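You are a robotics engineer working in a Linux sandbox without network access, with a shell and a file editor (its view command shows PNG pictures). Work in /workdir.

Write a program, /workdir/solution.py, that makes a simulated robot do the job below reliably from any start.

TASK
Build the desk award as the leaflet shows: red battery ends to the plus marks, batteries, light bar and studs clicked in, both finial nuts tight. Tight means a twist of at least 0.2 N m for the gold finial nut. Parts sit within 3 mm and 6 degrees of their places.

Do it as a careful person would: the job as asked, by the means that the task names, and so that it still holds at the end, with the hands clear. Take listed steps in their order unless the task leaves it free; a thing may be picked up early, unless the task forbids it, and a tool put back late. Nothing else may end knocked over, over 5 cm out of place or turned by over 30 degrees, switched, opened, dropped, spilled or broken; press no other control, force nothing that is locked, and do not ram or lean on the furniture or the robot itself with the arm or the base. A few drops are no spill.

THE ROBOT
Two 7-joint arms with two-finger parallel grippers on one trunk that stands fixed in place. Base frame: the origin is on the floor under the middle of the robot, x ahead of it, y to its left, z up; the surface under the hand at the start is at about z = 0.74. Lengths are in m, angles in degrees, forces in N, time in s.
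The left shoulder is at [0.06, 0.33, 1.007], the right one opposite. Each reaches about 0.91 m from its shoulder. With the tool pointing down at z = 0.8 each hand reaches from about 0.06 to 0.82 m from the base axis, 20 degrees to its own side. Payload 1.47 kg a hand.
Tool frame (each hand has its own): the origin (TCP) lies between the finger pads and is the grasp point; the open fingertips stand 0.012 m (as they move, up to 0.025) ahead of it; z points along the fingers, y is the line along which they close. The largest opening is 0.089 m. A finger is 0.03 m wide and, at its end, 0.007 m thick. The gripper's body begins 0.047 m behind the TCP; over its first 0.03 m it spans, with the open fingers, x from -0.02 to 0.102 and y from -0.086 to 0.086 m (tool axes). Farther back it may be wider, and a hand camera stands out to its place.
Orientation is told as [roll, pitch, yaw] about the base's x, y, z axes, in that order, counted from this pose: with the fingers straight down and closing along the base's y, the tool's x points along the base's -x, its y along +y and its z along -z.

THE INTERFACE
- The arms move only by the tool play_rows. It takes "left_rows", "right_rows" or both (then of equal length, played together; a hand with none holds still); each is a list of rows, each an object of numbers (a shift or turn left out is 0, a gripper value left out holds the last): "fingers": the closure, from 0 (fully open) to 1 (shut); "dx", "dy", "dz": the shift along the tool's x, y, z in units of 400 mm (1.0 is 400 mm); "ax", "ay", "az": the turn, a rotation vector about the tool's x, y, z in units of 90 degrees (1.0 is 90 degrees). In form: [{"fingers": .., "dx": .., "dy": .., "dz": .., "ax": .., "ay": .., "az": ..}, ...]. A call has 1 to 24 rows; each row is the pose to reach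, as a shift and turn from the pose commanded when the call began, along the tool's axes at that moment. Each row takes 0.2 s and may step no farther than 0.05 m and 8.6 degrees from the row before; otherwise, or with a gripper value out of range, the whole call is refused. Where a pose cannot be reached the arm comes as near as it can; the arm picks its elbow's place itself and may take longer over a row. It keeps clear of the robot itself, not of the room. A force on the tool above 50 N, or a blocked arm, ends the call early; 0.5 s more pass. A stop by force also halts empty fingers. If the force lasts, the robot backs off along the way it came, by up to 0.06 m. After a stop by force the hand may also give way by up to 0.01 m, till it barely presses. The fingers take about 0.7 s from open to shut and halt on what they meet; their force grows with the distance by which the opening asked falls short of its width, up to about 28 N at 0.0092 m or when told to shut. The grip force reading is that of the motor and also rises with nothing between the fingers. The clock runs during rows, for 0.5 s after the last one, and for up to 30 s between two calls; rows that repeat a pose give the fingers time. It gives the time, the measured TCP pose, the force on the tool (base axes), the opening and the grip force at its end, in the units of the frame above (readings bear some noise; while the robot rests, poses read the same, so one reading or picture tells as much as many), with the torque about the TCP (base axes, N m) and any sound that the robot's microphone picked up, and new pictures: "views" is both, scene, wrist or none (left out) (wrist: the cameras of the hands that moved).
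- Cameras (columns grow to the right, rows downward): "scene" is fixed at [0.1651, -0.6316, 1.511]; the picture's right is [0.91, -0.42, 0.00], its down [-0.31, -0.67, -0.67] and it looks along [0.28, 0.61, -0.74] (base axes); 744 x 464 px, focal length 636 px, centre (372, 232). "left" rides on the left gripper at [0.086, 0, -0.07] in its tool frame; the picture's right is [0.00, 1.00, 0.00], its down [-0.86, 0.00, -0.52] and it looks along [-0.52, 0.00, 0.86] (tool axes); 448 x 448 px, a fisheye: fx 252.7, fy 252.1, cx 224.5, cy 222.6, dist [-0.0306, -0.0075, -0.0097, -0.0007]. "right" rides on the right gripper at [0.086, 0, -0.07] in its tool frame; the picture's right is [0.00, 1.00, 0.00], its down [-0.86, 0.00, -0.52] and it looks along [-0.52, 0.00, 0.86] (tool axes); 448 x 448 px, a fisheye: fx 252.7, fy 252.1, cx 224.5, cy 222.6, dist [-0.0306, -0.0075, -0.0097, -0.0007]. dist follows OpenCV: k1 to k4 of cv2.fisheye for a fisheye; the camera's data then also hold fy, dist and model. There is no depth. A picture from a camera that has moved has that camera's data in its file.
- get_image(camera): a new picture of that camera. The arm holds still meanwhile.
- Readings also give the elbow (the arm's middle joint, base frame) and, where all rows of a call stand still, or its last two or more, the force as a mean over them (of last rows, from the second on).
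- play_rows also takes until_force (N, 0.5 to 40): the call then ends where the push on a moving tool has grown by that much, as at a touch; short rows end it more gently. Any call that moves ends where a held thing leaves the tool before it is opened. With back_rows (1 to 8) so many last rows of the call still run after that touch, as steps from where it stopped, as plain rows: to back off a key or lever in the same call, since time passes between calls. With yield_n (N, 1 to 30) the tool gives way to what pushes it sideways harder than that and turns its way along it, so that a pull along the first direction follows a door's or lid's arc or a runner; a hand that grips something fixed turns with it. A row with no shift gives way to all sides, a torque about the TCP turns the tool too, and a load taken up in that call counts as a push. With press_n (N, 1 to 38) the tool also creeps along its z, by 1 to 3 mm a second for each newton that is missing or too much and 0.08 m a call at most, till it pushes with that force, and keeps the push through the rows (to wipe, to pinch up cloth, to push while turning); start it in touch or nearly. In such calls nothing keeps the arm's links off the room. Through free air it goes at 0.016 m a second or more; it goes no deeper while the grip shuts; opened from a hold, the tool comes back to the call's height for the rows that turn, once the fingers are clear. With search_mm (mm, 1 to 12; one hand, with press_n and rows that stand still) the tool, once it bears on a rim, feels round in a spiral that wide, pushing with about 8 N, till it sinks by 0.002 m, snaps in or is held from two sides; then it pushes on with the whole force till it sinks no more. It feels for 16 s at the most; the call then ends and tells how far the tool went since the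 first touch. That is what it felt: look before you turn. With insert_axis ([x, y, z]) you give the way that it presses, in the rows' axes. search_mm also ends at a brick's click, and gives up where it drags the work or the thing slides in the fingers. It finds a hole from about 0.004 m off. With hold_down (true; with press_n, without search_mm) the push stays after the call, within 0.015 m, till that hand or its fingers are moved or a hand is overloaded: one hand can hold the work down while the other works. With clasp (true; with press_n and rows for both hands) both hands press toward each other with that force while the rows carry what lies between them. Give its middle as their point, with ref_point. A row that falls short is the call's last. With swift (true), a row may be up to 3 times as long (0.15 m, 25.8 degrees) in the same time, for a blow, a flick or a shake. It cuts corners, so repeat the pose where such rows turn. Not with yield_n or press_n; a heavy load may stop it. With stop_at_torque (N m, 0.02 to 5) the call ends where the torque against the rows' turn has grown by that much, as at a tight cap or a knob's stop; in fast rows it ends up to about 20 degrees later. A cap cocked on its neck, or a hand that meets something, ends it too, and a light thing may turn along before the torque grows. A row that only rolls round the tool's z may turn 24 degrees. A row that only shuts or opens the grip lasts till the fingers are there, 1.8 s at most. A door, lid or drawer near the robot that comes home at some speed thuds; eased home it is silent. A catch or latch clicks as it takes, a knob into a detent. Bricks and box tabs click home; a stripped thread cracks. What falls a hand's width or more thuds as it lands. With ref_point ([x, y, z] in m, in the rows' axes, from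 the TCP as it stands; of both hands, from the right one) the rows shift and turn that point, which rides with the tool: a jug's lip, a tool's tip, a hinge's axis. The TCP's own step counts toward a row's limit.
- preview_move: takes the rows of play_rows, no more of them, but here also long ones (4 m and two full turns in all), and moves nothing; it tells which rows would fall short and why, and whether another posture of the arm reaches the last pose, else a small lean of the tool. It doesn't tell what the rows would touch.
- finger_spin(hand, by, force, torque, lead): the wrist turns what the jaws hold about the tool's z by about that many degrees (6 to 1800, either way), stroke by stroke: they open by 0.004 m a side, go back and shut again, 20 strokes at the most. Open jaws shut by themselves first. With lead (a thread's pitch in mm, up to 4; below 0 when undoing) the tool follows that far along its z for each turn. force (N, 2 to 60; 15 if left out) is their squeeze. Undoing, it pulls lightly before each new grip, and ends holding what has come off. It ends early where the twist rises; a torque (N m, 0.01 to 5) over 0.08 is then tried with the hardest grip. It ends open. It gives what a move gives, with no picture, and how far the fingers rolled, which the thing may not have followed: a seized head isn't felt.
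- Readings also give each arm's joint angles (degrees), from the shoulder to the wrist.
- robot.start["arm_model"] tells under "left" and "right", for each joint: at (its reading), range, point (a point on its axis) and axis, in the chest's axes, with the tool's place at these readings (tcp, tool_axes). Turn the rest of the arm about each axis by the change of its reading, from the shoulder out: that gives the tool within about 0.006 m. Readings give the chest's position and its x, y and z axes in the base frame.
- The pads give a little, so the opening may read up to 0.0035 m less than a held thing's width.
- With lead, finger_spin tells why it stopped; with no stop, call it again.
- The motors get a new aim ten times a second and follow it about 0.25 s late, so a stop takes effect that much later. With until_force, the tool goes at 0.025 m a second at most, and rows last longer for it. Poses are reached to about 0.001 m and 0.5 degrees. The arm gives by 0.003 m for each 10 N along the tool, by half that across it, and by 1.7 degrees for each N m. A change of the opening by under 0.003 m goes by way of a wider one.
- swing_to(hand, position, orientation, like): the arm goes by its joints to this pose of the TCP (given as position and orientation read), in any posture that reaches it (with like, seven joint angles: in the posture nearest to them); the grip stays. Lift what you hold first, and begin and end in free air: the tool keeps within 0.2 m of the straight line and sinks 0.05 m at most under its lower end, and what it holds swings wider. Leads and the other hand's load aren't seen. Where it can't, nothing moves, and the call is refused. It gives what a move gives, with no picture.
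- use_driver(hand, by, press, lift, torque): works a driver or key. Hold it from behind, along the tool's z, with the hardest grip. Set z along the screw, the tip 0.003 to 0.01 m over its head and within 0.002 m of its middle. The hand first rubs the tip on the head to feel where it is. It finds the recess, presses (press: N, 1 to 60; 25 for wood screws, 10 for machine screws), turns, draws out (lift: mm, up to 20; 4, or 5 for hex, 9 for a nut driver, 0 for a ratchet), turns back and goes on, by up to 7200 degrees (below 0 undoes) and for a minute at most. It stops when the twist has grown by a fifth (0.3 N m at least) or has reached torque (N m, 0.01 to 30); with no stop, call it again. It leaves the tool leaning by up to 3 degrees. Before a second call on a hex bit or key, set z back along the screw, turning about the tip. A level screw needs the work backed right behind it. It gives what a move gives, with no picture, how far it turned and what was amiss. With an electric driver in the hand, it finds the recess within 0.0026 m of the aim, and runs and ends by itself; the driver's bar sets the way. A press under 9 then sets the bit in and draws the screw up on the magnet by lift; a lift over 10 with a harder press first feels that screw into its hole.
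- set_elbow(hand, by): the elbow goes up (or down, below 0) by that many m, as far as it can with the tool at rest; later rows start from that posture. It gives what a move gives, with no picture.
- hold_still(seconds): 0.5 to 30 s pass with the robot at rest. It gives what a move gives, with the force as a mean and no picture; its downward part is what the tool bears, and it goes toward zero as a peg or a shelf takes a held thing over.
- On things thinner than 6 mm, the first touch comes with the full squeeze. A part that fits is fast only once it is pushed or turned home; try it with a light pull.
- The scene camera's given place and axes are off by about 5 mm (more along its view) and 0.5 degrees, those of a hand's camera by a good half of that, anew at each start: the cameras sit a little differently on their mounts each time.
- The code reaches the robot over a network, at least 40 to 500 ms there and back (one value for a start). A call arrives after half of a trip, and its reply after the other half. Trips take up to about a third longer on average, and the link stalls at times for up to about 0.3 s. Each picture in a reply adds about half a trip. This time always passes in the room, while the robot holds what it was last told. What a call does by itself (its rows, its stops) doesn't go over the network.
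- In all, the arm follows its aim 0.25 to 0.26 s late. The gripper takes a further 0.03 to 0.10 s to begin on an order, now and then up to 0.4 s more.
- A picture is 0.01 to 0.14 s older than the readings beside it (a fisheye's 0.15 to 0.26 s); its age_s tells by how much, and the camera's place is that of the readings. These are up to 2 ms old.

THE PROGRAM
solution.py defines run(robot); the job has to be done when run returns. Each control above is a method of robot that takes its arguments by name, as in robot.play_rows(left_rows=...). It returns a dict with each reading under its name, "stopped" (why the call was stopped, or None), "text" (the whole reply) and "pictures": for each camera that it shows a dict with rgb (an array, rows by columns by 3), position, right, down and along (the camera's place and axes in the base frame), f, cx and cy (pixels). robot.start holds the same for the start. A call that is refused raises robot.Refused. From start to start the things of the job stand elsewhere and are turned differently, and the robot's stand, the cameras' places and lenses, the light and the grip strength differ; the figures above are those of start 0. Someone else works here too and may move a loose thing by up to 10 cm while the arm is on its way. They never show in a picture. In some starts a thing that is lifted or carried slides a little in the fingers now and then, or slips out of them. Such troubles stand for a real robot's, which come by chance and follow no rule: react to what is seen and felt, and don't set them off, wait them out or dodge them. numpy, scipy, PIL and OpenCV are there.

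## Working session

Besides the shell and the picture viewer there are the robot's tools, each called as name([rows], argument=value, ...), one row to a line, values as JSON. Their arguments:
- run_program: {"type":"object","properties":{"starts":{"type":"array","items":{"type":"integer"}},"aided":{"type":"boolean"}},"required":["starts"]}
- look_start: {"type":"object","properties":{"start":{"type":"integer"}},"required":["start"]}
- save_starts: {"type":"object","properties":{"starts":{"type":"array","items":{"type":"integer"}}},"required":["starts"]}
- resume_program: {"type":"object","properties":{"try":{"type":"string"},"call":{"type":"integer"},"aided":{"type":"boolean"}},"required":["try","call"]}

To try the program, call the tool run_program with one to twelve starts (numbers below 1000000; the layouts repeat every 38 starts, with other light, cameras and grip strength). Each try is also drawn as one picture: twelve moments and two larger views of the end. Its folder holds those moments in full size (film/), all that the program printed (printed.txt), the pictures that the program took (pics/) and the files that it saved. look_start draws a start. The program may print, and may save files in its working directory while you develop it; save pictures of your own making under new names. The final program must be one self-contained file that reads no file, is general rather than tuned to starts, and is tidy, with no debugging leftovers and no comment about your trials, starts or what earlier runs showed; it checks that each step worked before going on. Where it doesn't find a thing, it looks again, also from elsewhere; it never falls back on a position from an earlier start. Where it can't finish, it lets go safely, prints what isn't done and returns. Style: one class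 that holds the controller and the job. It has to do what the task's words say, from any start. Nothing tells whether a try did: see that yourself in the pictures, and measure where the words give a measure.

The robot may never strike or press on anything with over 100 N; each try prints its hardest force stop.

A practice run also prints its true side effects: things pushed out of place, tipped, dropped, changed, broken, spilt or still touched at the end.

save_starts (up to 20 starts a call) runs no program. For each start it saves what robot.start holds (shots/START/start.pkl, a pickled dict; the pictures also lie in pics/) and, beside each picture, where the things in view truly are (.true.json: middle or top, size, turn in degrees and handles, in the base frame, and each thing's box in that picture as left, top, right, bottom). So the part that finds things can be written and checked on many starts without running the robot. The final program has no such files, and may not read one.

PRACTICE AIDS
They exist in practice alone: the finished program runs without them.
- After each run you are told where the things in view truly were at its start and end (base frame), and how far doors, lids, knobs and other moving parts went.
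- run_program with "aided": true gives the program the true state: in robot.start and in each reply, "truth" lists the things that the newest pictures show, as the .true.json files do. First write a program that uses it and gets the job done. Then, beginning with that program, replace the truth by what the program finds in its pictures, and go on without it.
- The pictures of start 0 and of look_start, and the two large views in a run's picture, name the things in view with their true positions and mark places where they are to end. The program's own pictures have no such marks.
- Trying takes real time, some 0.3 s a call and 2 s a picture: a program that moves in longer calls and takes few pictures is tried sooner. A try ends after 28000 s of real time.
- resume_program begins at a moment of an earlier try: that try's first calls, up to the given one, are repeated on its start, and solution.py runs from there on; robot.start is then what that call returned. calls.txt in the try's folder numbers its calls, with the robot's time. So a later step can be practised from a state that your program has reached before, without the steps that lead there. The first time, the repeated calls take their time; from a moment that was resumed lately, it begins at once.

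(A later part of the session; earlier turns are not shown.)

View /workdir/tmp/a.png

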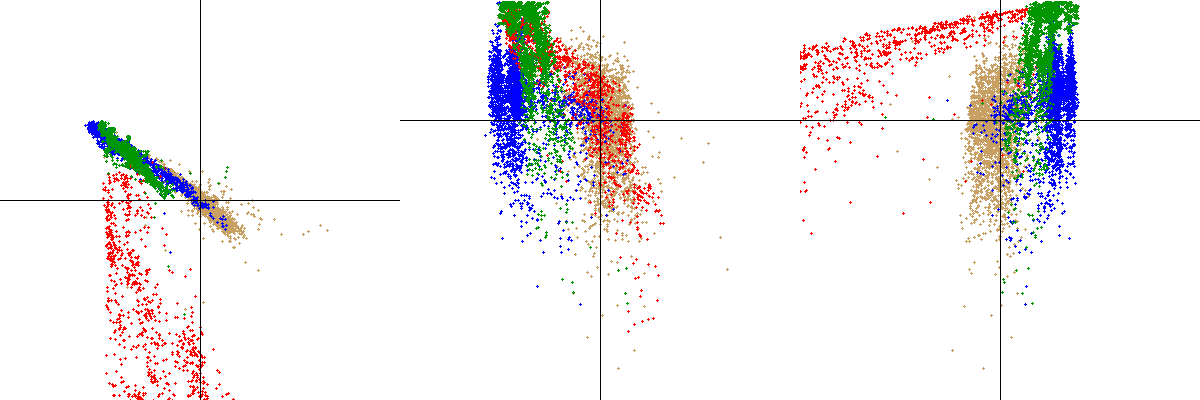

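```bash
cd /workdir; wc src/*.py; cat src/a_geom.py src/a_pict.py
```

```text
  370  2376 17826 src/a_geom.py
  176  1215  9511 src/a_pict.py
  139   797  7176 src/b_motion.py
  225  1579 13333 src/c_plan.py
   75   498  4426 src/d_look.py
   73   475  4349 src/e_see.py
  174  1288 10629 src/f_find.py
  116   722  6228 src/g_hold.py
  102   609  5568 src/h_fit.py
   76   397  3882 src/i_job.py
    4     3    50 src/z_run.py
 1530  9959 82978 total
"""Builds the desk award with both arms, guided by the two hand cameras.

Lengths are in mm and angles in degrees; a pose is a 4 x 4 matrix in the robot's base frame.
"""

import functools
import math
from types import SimpleNamespace

import cv2
import numpy as np
from scipy.spatial import ConvexHull
from scipy.spatial.transform import Rotation

X, Y, Z = np.eye(3)


# ---------------------------------------------------------------- poses

def frame(position=(0, 0, 0), turn=(0, 0, 0)):
    pose = np.eye(4)
    pose[:3, :3] = cv2.Rodrigues(np.radians(np.array(turn, float)))[0]
    pose[:3, 3] = position
    return pose


def turn_of(pose):
    return Rotation.from_matrix(pose[:3, :3]).as_rotvec(degrees=True)


def inverse(pose):
    back = np.eye(4)
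    back[:3, :3] = pose[:3, :3].T
    back[:3, 3] = -pose[:3, 3] @ pose[:3, :3]
    return back


def carry(pose, points):
    """The points, given in the frame of one pose or of a stack of poses, in the outer frame."""
    points = np.asarray(points, float)
    shift = pose[..., None, :3, 3] if points.ndim > 1 else pose[..., :3, 3]
    return points @ np.swapaxes(pose[..., :3, :3], -1, -2) + shift


def moved(pose, shift):
    pose = pose.copy()
    pose[..., :3, 3] += shift
    return pose


def length(vectors):
    return np.sqrt(np.sum(np.square(vectors), axis=-1))


def unit(vectors):
    return vectors / (length(vectors)[..., None] + 1e-12)


def wrap(angle):
    return (angle + 180) % 360 - 180


def bearing(vector):
    return np.degrees(np.arctan2(vector[..., 1], vector[..., 0]))


def slant(vectors):
    """The angle between unit vectors and straight up."""
    return np.degrees(np.arccos(np.clip(vectors[..., 2], -1, 1)))


def turn_between(start, end):
    """The shortest turn that takes one unit vector to another."""
    return unit(np.cross(start, end) + 1e-9 * X) * np.degrees(np.arccos(np.clip(start @ end, -1, 1)))


def tool_pose(position, heading, lean=(0, 0, 0)):
    """A tool that points down with its camera toward the heading, and is then leaned."""
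    return frame(position, lean) @ frame(turn=heading * Z) @ frame(turn=180 * X)


def heading_and_lean(tool):
    lean = turn_between(Z, -tool[:3, 2])
    return float(bearing(frame(turn=-lean)[:3, :3] @ tool[:3, 0])), lean


# ---------------------------------------------------------------- shapes

GREEN, RED, BLUE, GOLD, MAPLE, WALNUT, WHITE, DARK, STEEL = range(9)


def convex(corners, colour=-1):
    corners = np.array(corners, float)
    hull = ConvexHull(corners)
    normals = hull.equations[:, :3]
    edges = [(*corners[np.delete(hull.simplices[i], k)], normals[i], normals[j])
             for i, beside in enumerate(hull.neighbors) for k, j in enumerate(beside)
             if j > i and normals[i] @ normals[j] < 0.9999]
    rim = np.vstack([corners] + [np.linspace(a, b, int(length(b - a) / 20) + 2)[1:-1] for a, b, *_ in edges])
    return SimpleNamespace(colour=colour, planes=np.unique(hull.equations.round(5), axis=0), edges=edges,
                           corners=corners, rim=rim, triangles=corners[hull.simplices], normals=normals)


def prism(outline, span, colour=-1, axis=2):
    return convex([np.insert(np.array(point, float), axis, end) for point in outline for end in span], colour)


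def box(xs, ys, zs, colour=-1):
    return prism([(x, y) for x in xs for y in ys], zs, colour)


def slab(xs, ys, zs, colour):
    """A box with all its edges bevelled by 1 mm."""
    return convex([corner + (1 - face) * (-1) ** np.array(ends) for face in (X, Y, Z) for ends in np.ndindex(2, 2, 2)
                   for corner in [np.array([span[end] for span, end in zip((xs, ys, zs), ends)])]], colour)


def circle(radius, centre=(0, 0), sides=24):
    angles = np.radians(np.arange(sides) * 360 / sides)
    return np.stack([np.cos(angles), np.sin(angles)], 1) * radius + centre


def star(outer, inner, centre, span, colour, axis):
    tips, notches = circle(outer, sides=10)[:, ::-1], circle(inner, sides=10)[:, ::-1]
    return [prism(np.array([tips[k], notches[k - 1], notches[k + 1], -0.3 * notches[k]]) + centre, span, colour, axis)
            for k in range(0, 10, 2)]


def around(centre, size):
    return centre - size / 2, centre + size / 2


def material(solid, points):
    """The colour of the stuff at each point, or -1 for air."""
    found = np.full(points.shape[:-1], -1)
    for block in solid.blocks + solid.hollows:
        found[(points @ block.planes[:, :3].T + block.planes[:, 3]).max(-1) < 0] = block.colour
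    return found


def shape(blocks, hollows=(), step=3.0):
    """A union of convex blocks less convex hollows, with points sampled on its faces and its edges."""
    solid = SimpleNamespace(blocks=list(blocks), hollows=list(hollows))
    faces, edges = [], []
    for block in solid.blocks + solid.hollows:
        sign = 1 if block.colour >= 0 else -1
        for (a, b, c), normal in zip(block.triangles, block.normals):
            count = math.ceil(length(np.cross(b - a, c - a)) / step ** 2)
            u, v = (np.outer([0.754878, 0.569840], np.arange(count) + len(faces)) + 0.5) % 1
            u, v = np.where(u + v > 1, [1 - u, 1 - v], [u, v])
            faces += [[a + i * (b - a) + j * (c - a), sign * normal] for i, j in zip(u, v)]
        for a, b, one, other in block.edges:
            count = max(3 if length(b - a) > 3.5 else 1, round(length(b - a) / step))
            edges += [[a + (b - a) * (k + 0.5) / count, unit(b - a), sign * one, sign * other] for k in range(count)]
    skin, normals = np.array(faces).transpose(1, 0, 2)
    colours = material(solid, skin - 0.05 * normals)
    bare = (colours >= 0) & (material(solid, skin + 0.05 * normals) < 0)
    solid.skin, solid.normals, solid.colours = skin[bare], normals[bare], colours[bare]
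    solid.outer = np.flatnonzero(material(SimpleNamespace(blocks=solid.blocks, hollows=[]), solid.skin + 0.05 * solid.normals) < 0)
    solid.area = len(solid.outer) * step ** 2 / 2

    points, tangents, one, other = np.array(edges).transpose(1, 0, 2)
    ring = circle(1, sides=24)[1::2]
    ring = ring[:, :1] * one[:, None] + ring[:, 1:] * np.cross(tangents, one)[:, None]
    stuff = material(solid, points[:, None] + 0.3 * ring)
    air = (stuff < 0).sum(1)
    rounded = np.sum(one * other, 1) > 0.8
    two_coloured = stuff.max(1) != np.where(stuff < 0, 99, stuff).min(1)
    real = (air > 0) & (air < 12) & ((air != 6) | two_coloured | rounded)
    real[np.setdiff1d(np.arange(len(points)), np.unique(points.round(1), axis=0, return_index=True)[1])] = False
    solid.edge, solid.tangent, solid.rounded = points[real], tangents[real], rounded[real]
    solid.sides = np.stack([one, other], 1)[real]
    solid.outward = unit(np.sum(ring * (stuff < 0)[..., None], 1))[real]
    solid.cloud = np.vstack([solid.skin[::2], solid.edge])
    corners = np.vstack([block.corners for block in solid.blocks])
    solid.corners = corners[ConvexHull(corners).vertices]
    solid.bounds = np.stack([corners.min(0), corners.max(0)])
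    return solid


# ---------------------------------------------------------------- the kit

def half_turns(*axes):
    return [frame()] + [frame(turn=180 * axis) for axis in axes]


def steps_about(axis, count):
    return [frame(turn=axis * 360 * k / count) for k in range(count)]


def pinch(axis, width, spots, bites, fitting=True):
    """Grips across an axis of a part: the pads cover one of the spots, their tips a bite past it."""
    return SimpleNamespace(axis=np.array(axis, float), width=width, spots=spots, bites=bites, fitting=fitting)


def kit():
    """The parts, each about its middle with x along its length, z up and its front toward -y."""
    along = lambda z, *xs: [(x, 0, z) for x in xs]
    level = lambda angle: (math.cos(math.radians(angle)), math.sin(math.radians(angle)), 0)
    part = lambda solid, alike, pinches, **more: SimpleNamespace(
        **{'solid': solid, 'alike': alike, 'pinches': pinches, 'tilts': 31, 'centred': False, 'rolls': (0,), 'clicks': 0,
           'slack': 1.8, 'spins': 0, 'guises': [frame()], **more})
    return {
        'battery': part(
            shape([prism(circle(7), (-25, 13), GREEN, 0), prism(circle(7), (13, 24.2), RED, 0)], step=2.5),
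            steps_about(X, 60), [pinch(Y, 14, along(0, 0), (4, 2.5)), pinch(Y, 14, along(0, -14, 14), (4, 2), False),
                                 pinch(X, 50, along(0, 0), (4, 1.5), False)],
            tilts=9, centred=True, clicks=12, spins=X),
        'cover': part(
            shape([box((-108, 108), (-28, 28), (-6.5, 5.5), MAPLE)]
                  + [box((-99, 99), around(y, 4), (-11.5, -6), MAPLE) for y in (-21, 21)]
                  + [prism(circle(2, (x, 0), 12), (5, 11.5), STEEL) for x in (-50, 0, 50)], step=6),
            half_turns(Z), [pinch(Y, 56, along(0, 0, -25, 25), (4, 2)), pinch(Y, 56, along(0, -55, 55), (4,), False)],
            guises=half_turns(X)),
        'stud': part(
            shape([prism(circle(11.8), (-5.5, 5.7), BLUE)] + star(10.3, 5.1, (0, 0), (4, 6.6), GOLD, 2),
                  [prism(circle(2.5, sides=12), (-5.5, 2))], step=2),
            steps_about(Z, 5), [pinch(level(angle), 24, along(0, 0), (3.8, 2, -0.7)) for angle in range(0, 36, 9)],
            clicks=10, spins=Z, guises=[flip @ turn for flip in half_turns(X) for turn in steps_about(Z, 20)[:4]]),
        'light bar': part(
            shape([box((-54, 54), (-7.5, 7.5), (-8, 8), WHITE)]
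                  + [box(around(x, 4.5), around(0, 4.5), (7, 8), GOLD) for x in range(-42, 43, 14)], step=4),
            half_turns(Z), [pinch(Y, 15, along(4, 18, 15, 21), (2.5,)), pinch(Y, 15, along(0, 0, -38, 38), (4,), False),
                            pinch(Z, 16, along(0, -38, 38), (4,), False)],
            tilts=1, centred=True, rolls=(-6, 6), clicks=22, slack=6.5),
        'pillar': part(
            shape([box((-13, 13), (-13, 13), (-60, 60), MAPLE)],
                  [box((7, 13), (-3.6, 3.6), (-60, 60)), prism(circle(3.7, sides=12), (-60, 60))], step=4),
            half_turns(X), [pinch(axis, 26, [(0, 0, 40)], (14, 22, 8)) for axis in (Y, X)]
            + [pinch(axis, 26, [(0, 0, -40), (0, 0, 0)], (8,), False) for axis in (Y, X)],
            guises=steps_about(Z, 12)),
        'blue panel': part(
            shape([slab((-67.5, 67.5), (-2, 4), (-35, 35), BLUE),
                   prism([(-38, -17), (-38, 21), (-6, 2)], (-3.8, -1), GOLD, 1)]
                  + [box(around(x, 10), (-3.8, -1), (-16.7, 21), GOLD) for x in (10, 29)], step=5),
            [frame()], [pinch(Y, 8, along(25, 0), (12, 6)), pinch(Z, 70, along(0, -45, 45), (3,), False)],
            guises=[frame(Y) @ flip @ frame(-Y) for flip in half_turns(X, Y, Z)]),
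        'rail': part(
            shape([box((-60.4, 60.4), (-8, 8), (-6.5, 6.5), WALNUT), slab((-67.5, 67.5), (-3, 3), (-6.5, 6.5), WALNUT)], step=4),
            half_turns(Z, X, Y), [pinch(Y, 16, along(0, 0, -20, 20), (4, 1)), pinch(Y, 16, along(0, -44, 44), (4,), False),
                                  pinch(Z, 13, along(0, -44, 44), (5,), False)],
            guises=steps_about(X, 4)[:2]),
        'name panel': part(
            shape([slab((-67.5, 67.5), (-3, 3), (-10.5, 10.5), GOLD)], step=4),
            half_turns(Z), [pinch(Y, 6, along(4, 0, -20, 20), (9, 3)), pinch(Y, 6, along(0, -48, 48), (7,), False),
                            pinch(Z, 21, along(0, -48, 48), (2,), False)],
            guises=[frame(x * X) for x in (0, -2, 2, -4, 4, -7, 7, -10, 10, -14, 14)]),
        'beam': part(
            shape([box((-98, 98), (-15, 15), (-7, 7), WALNUT)],
                  [box((-10.6, 10.6), (-5.7, 5.7), (-3, 7))] + [prism(circle(3.7, (x, 0), 12), (-7, 7)) for x in (-75, 75)], step=4),
            half_turns(Z), [pinch(Y, 30, along(0, 0, -20, 20), (4.5, 2)), pinch(Y, 30, along(0, -60, 60), (4.5,), False),
                            pinch(Z, 14, along(0, -60, 60), (8,), False)],
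            guises=half_turns(X)),
        'crest': part(
            shape(star(27, 12.5, (0, 4.5), (-5, 5), GOLD, 1)
                  + [box((-9.5, 9.5), (-5, 5), (-31.5, -19), GOLD), box((-5, 5), (-5, 5), (-20, 0), GOLD)], step=2.5),
            half_turns(Z), [pinch(Y, 10, along(8, 0), (8, 2)), pinch(X, 18, along(-28, 0), (3.5,), False)]),
        'nut': part(
            shape([convex([(*point, z) for radius, z in ((13.5, -14), (13.5, 2), (2, 14.2))
                           for point in circle(radius, sides=12)], GOLD)],
                  [prism(circle(3.5, sides=12), (-14, -2))], step=2),
            steps_about(Z, 36), [pinch(Y, 26.5, along(-6, 0), (5, 1.5))], tilts=1, centred=True, slack=7.7, spins=Z),
    }


def award_base():
    """The base and its two rods, about the middle of its top face."""
    return shape(
        [box((-60, 60), (-115, 115), (-30, 0), WALNUT), box(around(-8.6, 12.6), (-85, 85), (-18, -16.5), WHITE)]
        + [prism(circle(2.75, (31, y), 12), (-6, 137), STEEL) for y in (-75, 75)],
        [box(around(-26, 48), (-100, 100), (-16.5, 0)), box(around(31, 16.5), (-55, 55), (-6, 0))]
        + [box(around(31, 28), around(y, 28), (-5, 0)) for y in (-75, 75)], step=6)


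def tray():
    """What is fixed to the mat round the base: pegs, stands and corner stops."""
    blocks = [box(around(x + side, 5), around(y, 8), (-30, -22), MAPLE)
              for x in (-70, -120, -170) for side in (-10, 10) for y in (-176, -214)]
    blocks += [box(around(x + side, 8), around(y, span), (-30, top), MAPLE)
               for x, y, span, apart, top in ((5, 250, 100, 7.5, -22), (75, 250, 100, 7.5, -18), (25, -330, 30, 9.5, -20))
               for side in (-apart, apart)]
    blocks += [box((x * sx, 70.5 * sx), (y * sy, 125.5 * sy), (-30, -22), MAPLE)
               for sx in (-1, 1) for sy in (-1, 1) for x, y in ((60.5, 90.5), (35.5, 115.5))]
    return shape(blocks, step=5)


def leaflet():
    """The leaflet on its stand, behind the base."""
    return shape([prism([(124, -30), (276, 232), (322, -30)], (-345, 79), WHITE, 1)], step=60)


# The leaflet's steps: the part, its place from the middle of the base's top face, its turn about the upright.
STEPS = (
    [('battery', (-26, y, -9.5), -90) for y in (0, 57, -57)]
    + [('cover', (-26, 0, 6.5), -90)]
    + [('stud', (-26, y, 17.5), -90) for y in (0, 50, -50)]
    + [('light bar', (31, 0, 2), -90), ('pillar', (31, 75, 55), -90), ('pillar', (31, -75, 55), 90),
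       ('blue panel', (31, 0, 44.5), -90), ('rail', (31, 0, 86.5), -90), ('name panel', (31, 0, 103.5), -90),
       ('beam', (31, 0, 122), -90), ('crest', (31, 0, 150.5), -90)]
    + [('nut', (31, y, 143), -90) for y in (75, -75)])

TIGHT, THREAD_PITCH = 0.3, 1.0
BASE_TOP, MAT_TOP, TABLE_TOP = 779.0, 749.0, 740.0
MAT = ((-210, 320), (-368, 368))
LEAFLET = SimpleNamespace(foot=127, ys=(-343, 77), run=149, rise=257)
MAP_CORNER, MAP_SIZE = np.array([100, -680]), (800, 1340)
MARGINS = np.array([1, 3, 6, 14])

# ---------------------------------------------------------------- the robot

HANDS = ('left', 'right')
SIDE = {'left': 1, 'right': -1}
SHOULDER = {hand: np.array([60.0, 330 * SIDE[hand], 1007]) for hand in HANDS}
REST = {hand: np.array([310.0, 500 * SIDE[hand], 1030]) for hand in HANDS}
WIDEST = 88.8
CAMERA = np.array([86.0, 0, -70])


def tip_reach(opening):
    """How far the fingertips stand ahead of the TCP."""
    return math.sqrt(55 ** 2 - (opening / 2 - 9.0) ** 2) - 30.0


def hand_boxes(opening, shut=None):
    """Boxes (low and high corner, for y >= 0) round a hand whose fingers may close from opening to shut."""
    shut = opening if shut is None else shut
    inner, outer, tip, back = shut / 2, opening / 2, tip_reach(shut), tip_reach(opening)
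    swing = math.asin((outer - 9.0) / 55) + math.radians(25)
    return np.array([
        [(-15, inner, back - 9), (15, outer + 7, tip)],
        [(-15, inner, back - 36), (15, outer + 14, tip - 9)],
        [(-18, inner, back - 52), (18, outer + 24, tip - 32)],
        [(-18, inner, back - 70), (18, outer + 34, tip - 50)],
        [(-20, 20, -100), (20, 44 + 48 * math.sin(swing), -82 + 48 * math.cos(swing))],
        [(-24, -1, -80), (24, 42, -47)],
        [(-37, -1, -150), (37, 54, -70)],
        [(-56, -1, -123), (-30, 30, -82)],
        [(72, -1, -102), (112, 13, -64)],
        [(36, -1, -130), (80, 4, -85)],
        [(-55, -1, -330), (55, 55, -150)]], float)


@functools.lru_cache(64)
def hand_points(opening, shut, coarse=False):
    """Points on the faces of the hand's boxes; coarse: only on the fingertips and the outer corners."""
    points = []
    steps = (5, 99, 99, 99, 99, 99, 99, 99, 99, 99, 999) if coarse else (3, 5, 6, 6, 6, 6, 7, 6, 5, 4, 14)
    for (low, high), step in zip(hand_boxes(opening, shut), steps):
        axes = [np.linspace(a, b, math.ceil((b - a) / step) + 1) for a, b in zip(low, high)]
        grid = np.stack(np.meshgrid(*axes), -1).reshape(-1, 3)
        outer = (grid[:, 2] == high[2]) if coarse else (grid == high).any(1) | (grid == low)[:, :2].any(1)
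        points.append(grid[outer & (grid[:, 1] >= -1)])
    points = np.vstack(points)
    return np.vstack([points, points * (1, -1, 1)])


def gap(boxes, pose, points):
    """How near the points come to the boxes of a hand at this pose."""
    x, y, z = carry(inverse(pose), points).T
    apart = [np.maximum(boxes[:, 0, k, None] - values, values - boxes[:, 1, k, None])
             for k, values in enumerate((x, np.abs(y), z))]
    return float(np.maximum(np.maximum(apart[0], apart[1]), apart[2]).min())


def leeway(relief, points):
    """The least height of the points over each layer of a height map."""
    x = np.clip((points[..., 0] - MAP_CORNER[0] + 0.5).astype(int), 0, MAP_SIZE[0] - 1)
    y = np.clip((points[..., 1] - MAP_CORNER[1] + 0.5).astype(int), 0, MAP_SIZE[1] - 1)
    return (points[..., 2] - 0.1 * relief.reshape(len(relief), -1)[:, x * MAP_SIZE[1] + y]).min(-1)



# ---------------------------------------------------------------- pictures

def project(view, points):
    """The pixels at which a fisheye picture shows the points."""
    pose = view.pose.astype(points.dtype)
    x, y, z = pose[:3, :3].T @ (points.reshape(-1, 3) - pose[:3, 3]).T
    off_axis = np.sqrt(x * x + y * y) + 1e-9
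    angle = np.minimum(np.arctan2(off_axis, z), 1.3)
    scale = angle * np.polyval(np.array([*view.bend[::-1], 1], points.dtype), angle * angle) / off_axis
    pixels = [float(view.centre[k]) + float(view.focal[k]) * scale * across for k, across in enumerate((x, y))]
    return np.stack(pixels, -1).reshape(*points.shape[:-1], 2)


def sight_lines(view, pixels):
    flat = (pixels - view.centre) / view.focal
    angle = bent = length(flat)
    for _ in range(5):
        angle = bent / np.polyval([*view.bend[::-1], 1], angle * angle)
    return np.column_stack([unit(flat) * np.sin(angle)[:, None], np.cos(angle)]) @ view.pose[:3, :3].T


def in_picture(view, pixels):
    return (length(pixels - view.centre) < 240) & (pixels.min(-1) > 3) & (pixels.max(-1) < len(view.rgb) - 4)


def sample(picture, pixels):
    flat = np.clip(pixels.reshape(-1, 2), 0, len(picture) - 1.001)
    (x, y), (u, v) = flat.astype(int).T, (flat % 1).T[..., None]
    values = (picture[y, x] * (1 - u) + picture[y, x + 1] * u) * (1 - v) + (picture[y + 1, x] * (1 - u) + picture[y + 1, x + 1] * u) * v
    return values.reshape(*pixels.shape[:-1], -1)


def hidden(things, points, eye):
    """Which of the points lie behind one of the things, seen from the eye."""
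    def passage(block):
        near, far = (ends @ block.planes[:, :3].T + block.planes[:, 3] for ends in (starts, end))
        cut = near / (near - far + 1e-9)
        return np.where(near > far, cut, 0).max(1).clip(0), np.where(near < far, cut, 1).min(1).clip(None, 1)

    behind, lines = np.zeros(len(points), bool), unit(points - eye)
    for thing in things:
        middle = carry(thing.pose, thing.solid.bounds.mean(0)) - eye
        close = middle @ middle - np.maximum(lines @ middle, 0) ** 2 < np.sum(np.diff(thing.solid.bounds, axis=0) ** 2) / 4
        close = np.flatnonzero(close & ~behind)
        if len(close):
            starts, end = carry(inverse(thing.pose), points[close]), carry(inverse(thing.pose), eye)
            hollows = [passage(hollow) for hollow in thing.solid.hollows]
            for enter, leave in map(passage, thing.solid.blocks):
                air = sum((np.minimum(leave, until) - np.maximum(enter, since)).clip(0) for since, until in hollows)
                behind[close] |= leave - enter - air > 0.002
    return behind


@functools.lru_cache(128)
def hand_solid(opening):
    """The parts of a hand that its own camera can see."""
    blocks = [box(*(corners * (1, side, 1)).T, DARK) for corners in hand_boxes(opening)[:7] for side in (1, -1)]
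    return SimpleNamespace(blocks=blocks, hollows=[], bounds=np.array([(-40, -95, -150), (40, 95, 25)]))


def own_hand(view):
    return SimpleNamespace(pose=view.tool, solid=hand_solid(round(view.opening)))


def visible_edges(view, thing, others):
    """The numbers of the points on the edges of a thing that a picture should show."""
    solid, eye = thing.solid, view.pose[:3, 3]
    facing = np.einsum('nkj,nj->nk', solid.sides, carry(inverse(thing.pose), eye) - solid.edge) > 0
    points = carry(thing.pose, solid.edge + 0.4 * solid.outward)
    shown = np.flatnonzero((~solid.rounded | (facing[:, 0] != facing[:, 1])) & in_picture(view, project(view, points)))
    return shown[~hidden([own_hand(view), thing, *others], points[shown], eye)]


def edge_matches(view, thing, shown, reach):
    """For each edge point: where it is, how it moves across its edge in the picture, the miss there and its weight."""
    points = carry(thing.pose, thing.solid.edge[shown])
    pixels = project(view, points)
    slopes = np.stack([project(view, points + 0.1 * axis) - pixels for axis in (X, Y, Z)], -1) / 0.1
    along = unit(np.einsum('nij,nj->ni', slopes, thing.solid.tangent[shown] @ thing.pose[:3, :3].T))
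    across = along[:, ::-1] * (-1, 1)
    offsets = np.arange(-reach - 1, reach + 1.1, 0.5)
    strip = pixels[:, None] + offsets[:, None] * across[:, None]
    profile = sum(sample(view.smooth, strip + side * along[:, None]) for side in (-0.8, 0.8)) / 2
    strength, offsets = length(profile[:, 2:] - profile[:, :-2]), offsets[2:-2]
    peaks = strength[:, 1:-1] * (strength[:, 1:-1] >= np.maximum(strength[:, :-2], strength[:, 2:]))
    merit = np.sqrt(peaks) * np.exp(-(offsets / reach) ** 2)
    best, rows = merit.argmax(1), np.arange(len(points))
    before, top, after = (strength[rows, best + k] for k in range(3))
    miss = offsets[best] + 0.5 * np.clip(0.5 * (before - after) / (before - 2 * top + after - 1e-6), -1, 1)
    weight = np.clip((peaks[rows, best] - 3) / 12, 0, 1)
    return points, np.einsum('ni,nij->nj', across, slopes), miss, weight


def robust_step(rows, miss, weight, scale, stiffness, pull):
    """Least squares that heeds outliers little, drawn by a prior of this stiffness toward the pull."""
    step = np.zeros(rows.shape[1])
    for spread in (3, 2, 1.5, 1, 1):
        trust = weight / (1 + ((miss - rows @ step) / (scale * spread)) ** 2) ** 2 / scale ** 2
        step = np.linalg.solve((rows.T * trust) @ rows + stiffness, (rows.T * trust) @ miss + stiffness @ pull)
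    return step


FAR = 9999

# A pixel has a colour where all of its forms in (log red/green, log blue/green, brightness, 1) are positive.
HUES = {GREEN: [(-17.6, -5.9, -0.9, -3.2), (-2.1, -7.3, 0.5, 1.3)],
        RED: [(13.6, 8.4, 0.2, -2.3)],
        BLUE: [(4.1, 22.1, -0.3, -3.8)],
        GOLD: [(7.0, -8.1, 0.9, 0.3), (-17.8, -12.0, -1.1, -1.4)],
        MAPLE: [(-9.7, -26.5, 0.3, -1.9), (9.0, 12.9, -0.2, 3.4), (6.6, -3.0, 1.1, 0.7)],
        WALNUT: [(33.8, 27.1, -1.1, -1.5), (-12.4, -7.3, -0.5, 3.1), (12.4, -6.3, 1.6, 1.9)],
        WHITE: [(11.0, -8.5, 7.9, -0.5), (-15.9, 6.5, 4.3, -3.0)]}


def tints(smooth):
    red, green, blue = np.log(smooth + 12).transpose(2, 0, 1)
    return np.stack([red - green, blue - green, (red + green + blue) / 3 - 5], -1)


def mat_tint(views):
    """The commonest tan in the pictures of one camera, which tells that camera's colour cast."""
    pixels = np.vstack([tints(view.smooth[20:260:4, 40:410:4]).reshape(-1, 3) for view in views])
    pixels, tint = pixels[np.abs(pixels[:, 2] - 0.05) < 0.3, :2], np.array([0.11, -0.15])
    for radius in (0.1, 0.08, 0.06, 0.05, 0.05):
        tint = np.median(pixels[length(pixels - tint) < radius], axis=0)
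    return tint


def covered(view, thing):
    """The pixels (as flat numbers) on which a thing lies or nearly, and roughly how far off it is there."""
    depth = np.full(view.rgb.shape[:2], FAR, np.uint16)
    rims = [carry(thing.pose, block.rim) for block in thing.solid.blocks]
    for distance, k in sorted(((length(rim - view.pose[:3, 3]).mean(), k) for k, rim in enumerate(rims)), reverse=True):
        pixels = project(view, rims[k]).round().astype(np.int32)
        if in_picture(view, pixels).any():
            cv2.fillConvexPoly(depth, cv2.convexHull(pixels), int(distance))
    depth = cv2.erode(depth, np.ones((5, 5), np.uint8)).ravel()
    return np.flatnonzero(depth < FAR).astype(np.int32), depth[depth < FAR]


def colour_odds(view, cast):
    """For each colour and pixel, from -100 (it is something else) to 100; 0 in glare and where nothing is seen."""
    tint = tints(view.smooth) - np.float32([*cast, 0])
    odds = np.zeros((STEEL + 1, *tint.shape[:2]), np.int8)
    seen = np.ascontiguousarray(in_picture(view, np.indices(tint.shape[:2]).T))
    seen.ravel()[covered(view, own_hand(view))[0]] = False
    lowest = np.clip(10 * (tint[..., 2] - 0.55), -1, 0)
    for colour, forms in HUES.items():
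        values = functools.reduce(np.minimum, [tint @ np.float32(form[:3]) + form[3] for form in forms])
        odds[colour] = 100 * seen * np.clip(values, lowest, 1)
    return odds.reshape(len(odds), -1)


def backing(solid, poses, clues, count):
    """For each picture and pose: the pixels for the solid there less those against, all that tell, and all that it fills."""
    some = solid.outer[np.linspace(0, len(solid.outer) - 1, min(count, len(solid.outer))).astype(int)]
    poses, colours = poses.astype(np.float32), solid.colours[some]
    points = carry(poses, solid.skin[some]).astype(np.float32)
    normals = solid.normals[some].astype(np.float32) @ poses[:, :3, :3].transpose(0, 2, 1)
    telling = (colours != STEEL) & ((colours != WHITE) | (normals[..., 2] > 0.5))
    tally = np.zeros((3, len(clues), len(poses)))
    for k, (view, odds, depth) in enumerate(clues):
        near = np.flatnonzero(length(project(view, poses[:, :3, 3]) - view.centre) < 262)
        toward = view.pose[:3, 3].astype(np.float32) - points[near]
        distance = np.sqrt(np.einsum('pni,pni->pn', toward, toward))
        size = np.einsum('pni,pni->pn', normals[near], toward).clip(0) / (distance * distance * distance)
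        size *= telling[near] * np.float32(solid.area * view.focal[0] ** 2 / len(some))
        pixels = (project(view, points[near]) + 0.5).astype(np.int32).clip(0, len(view.rgb) - 1)
        pixels = pixels[..., 1] * len(view.rgb) + pixels[..., 0]
        votes = odds[colours, pixels]
        votes[(votes < 0) & (distance > depth[pixels])] = 0
        votes = votes * size / 100
        tally[:, k, near] = votes.sum(1), np.abs(votes).sum(1), size.sum(1)
    return tally
```

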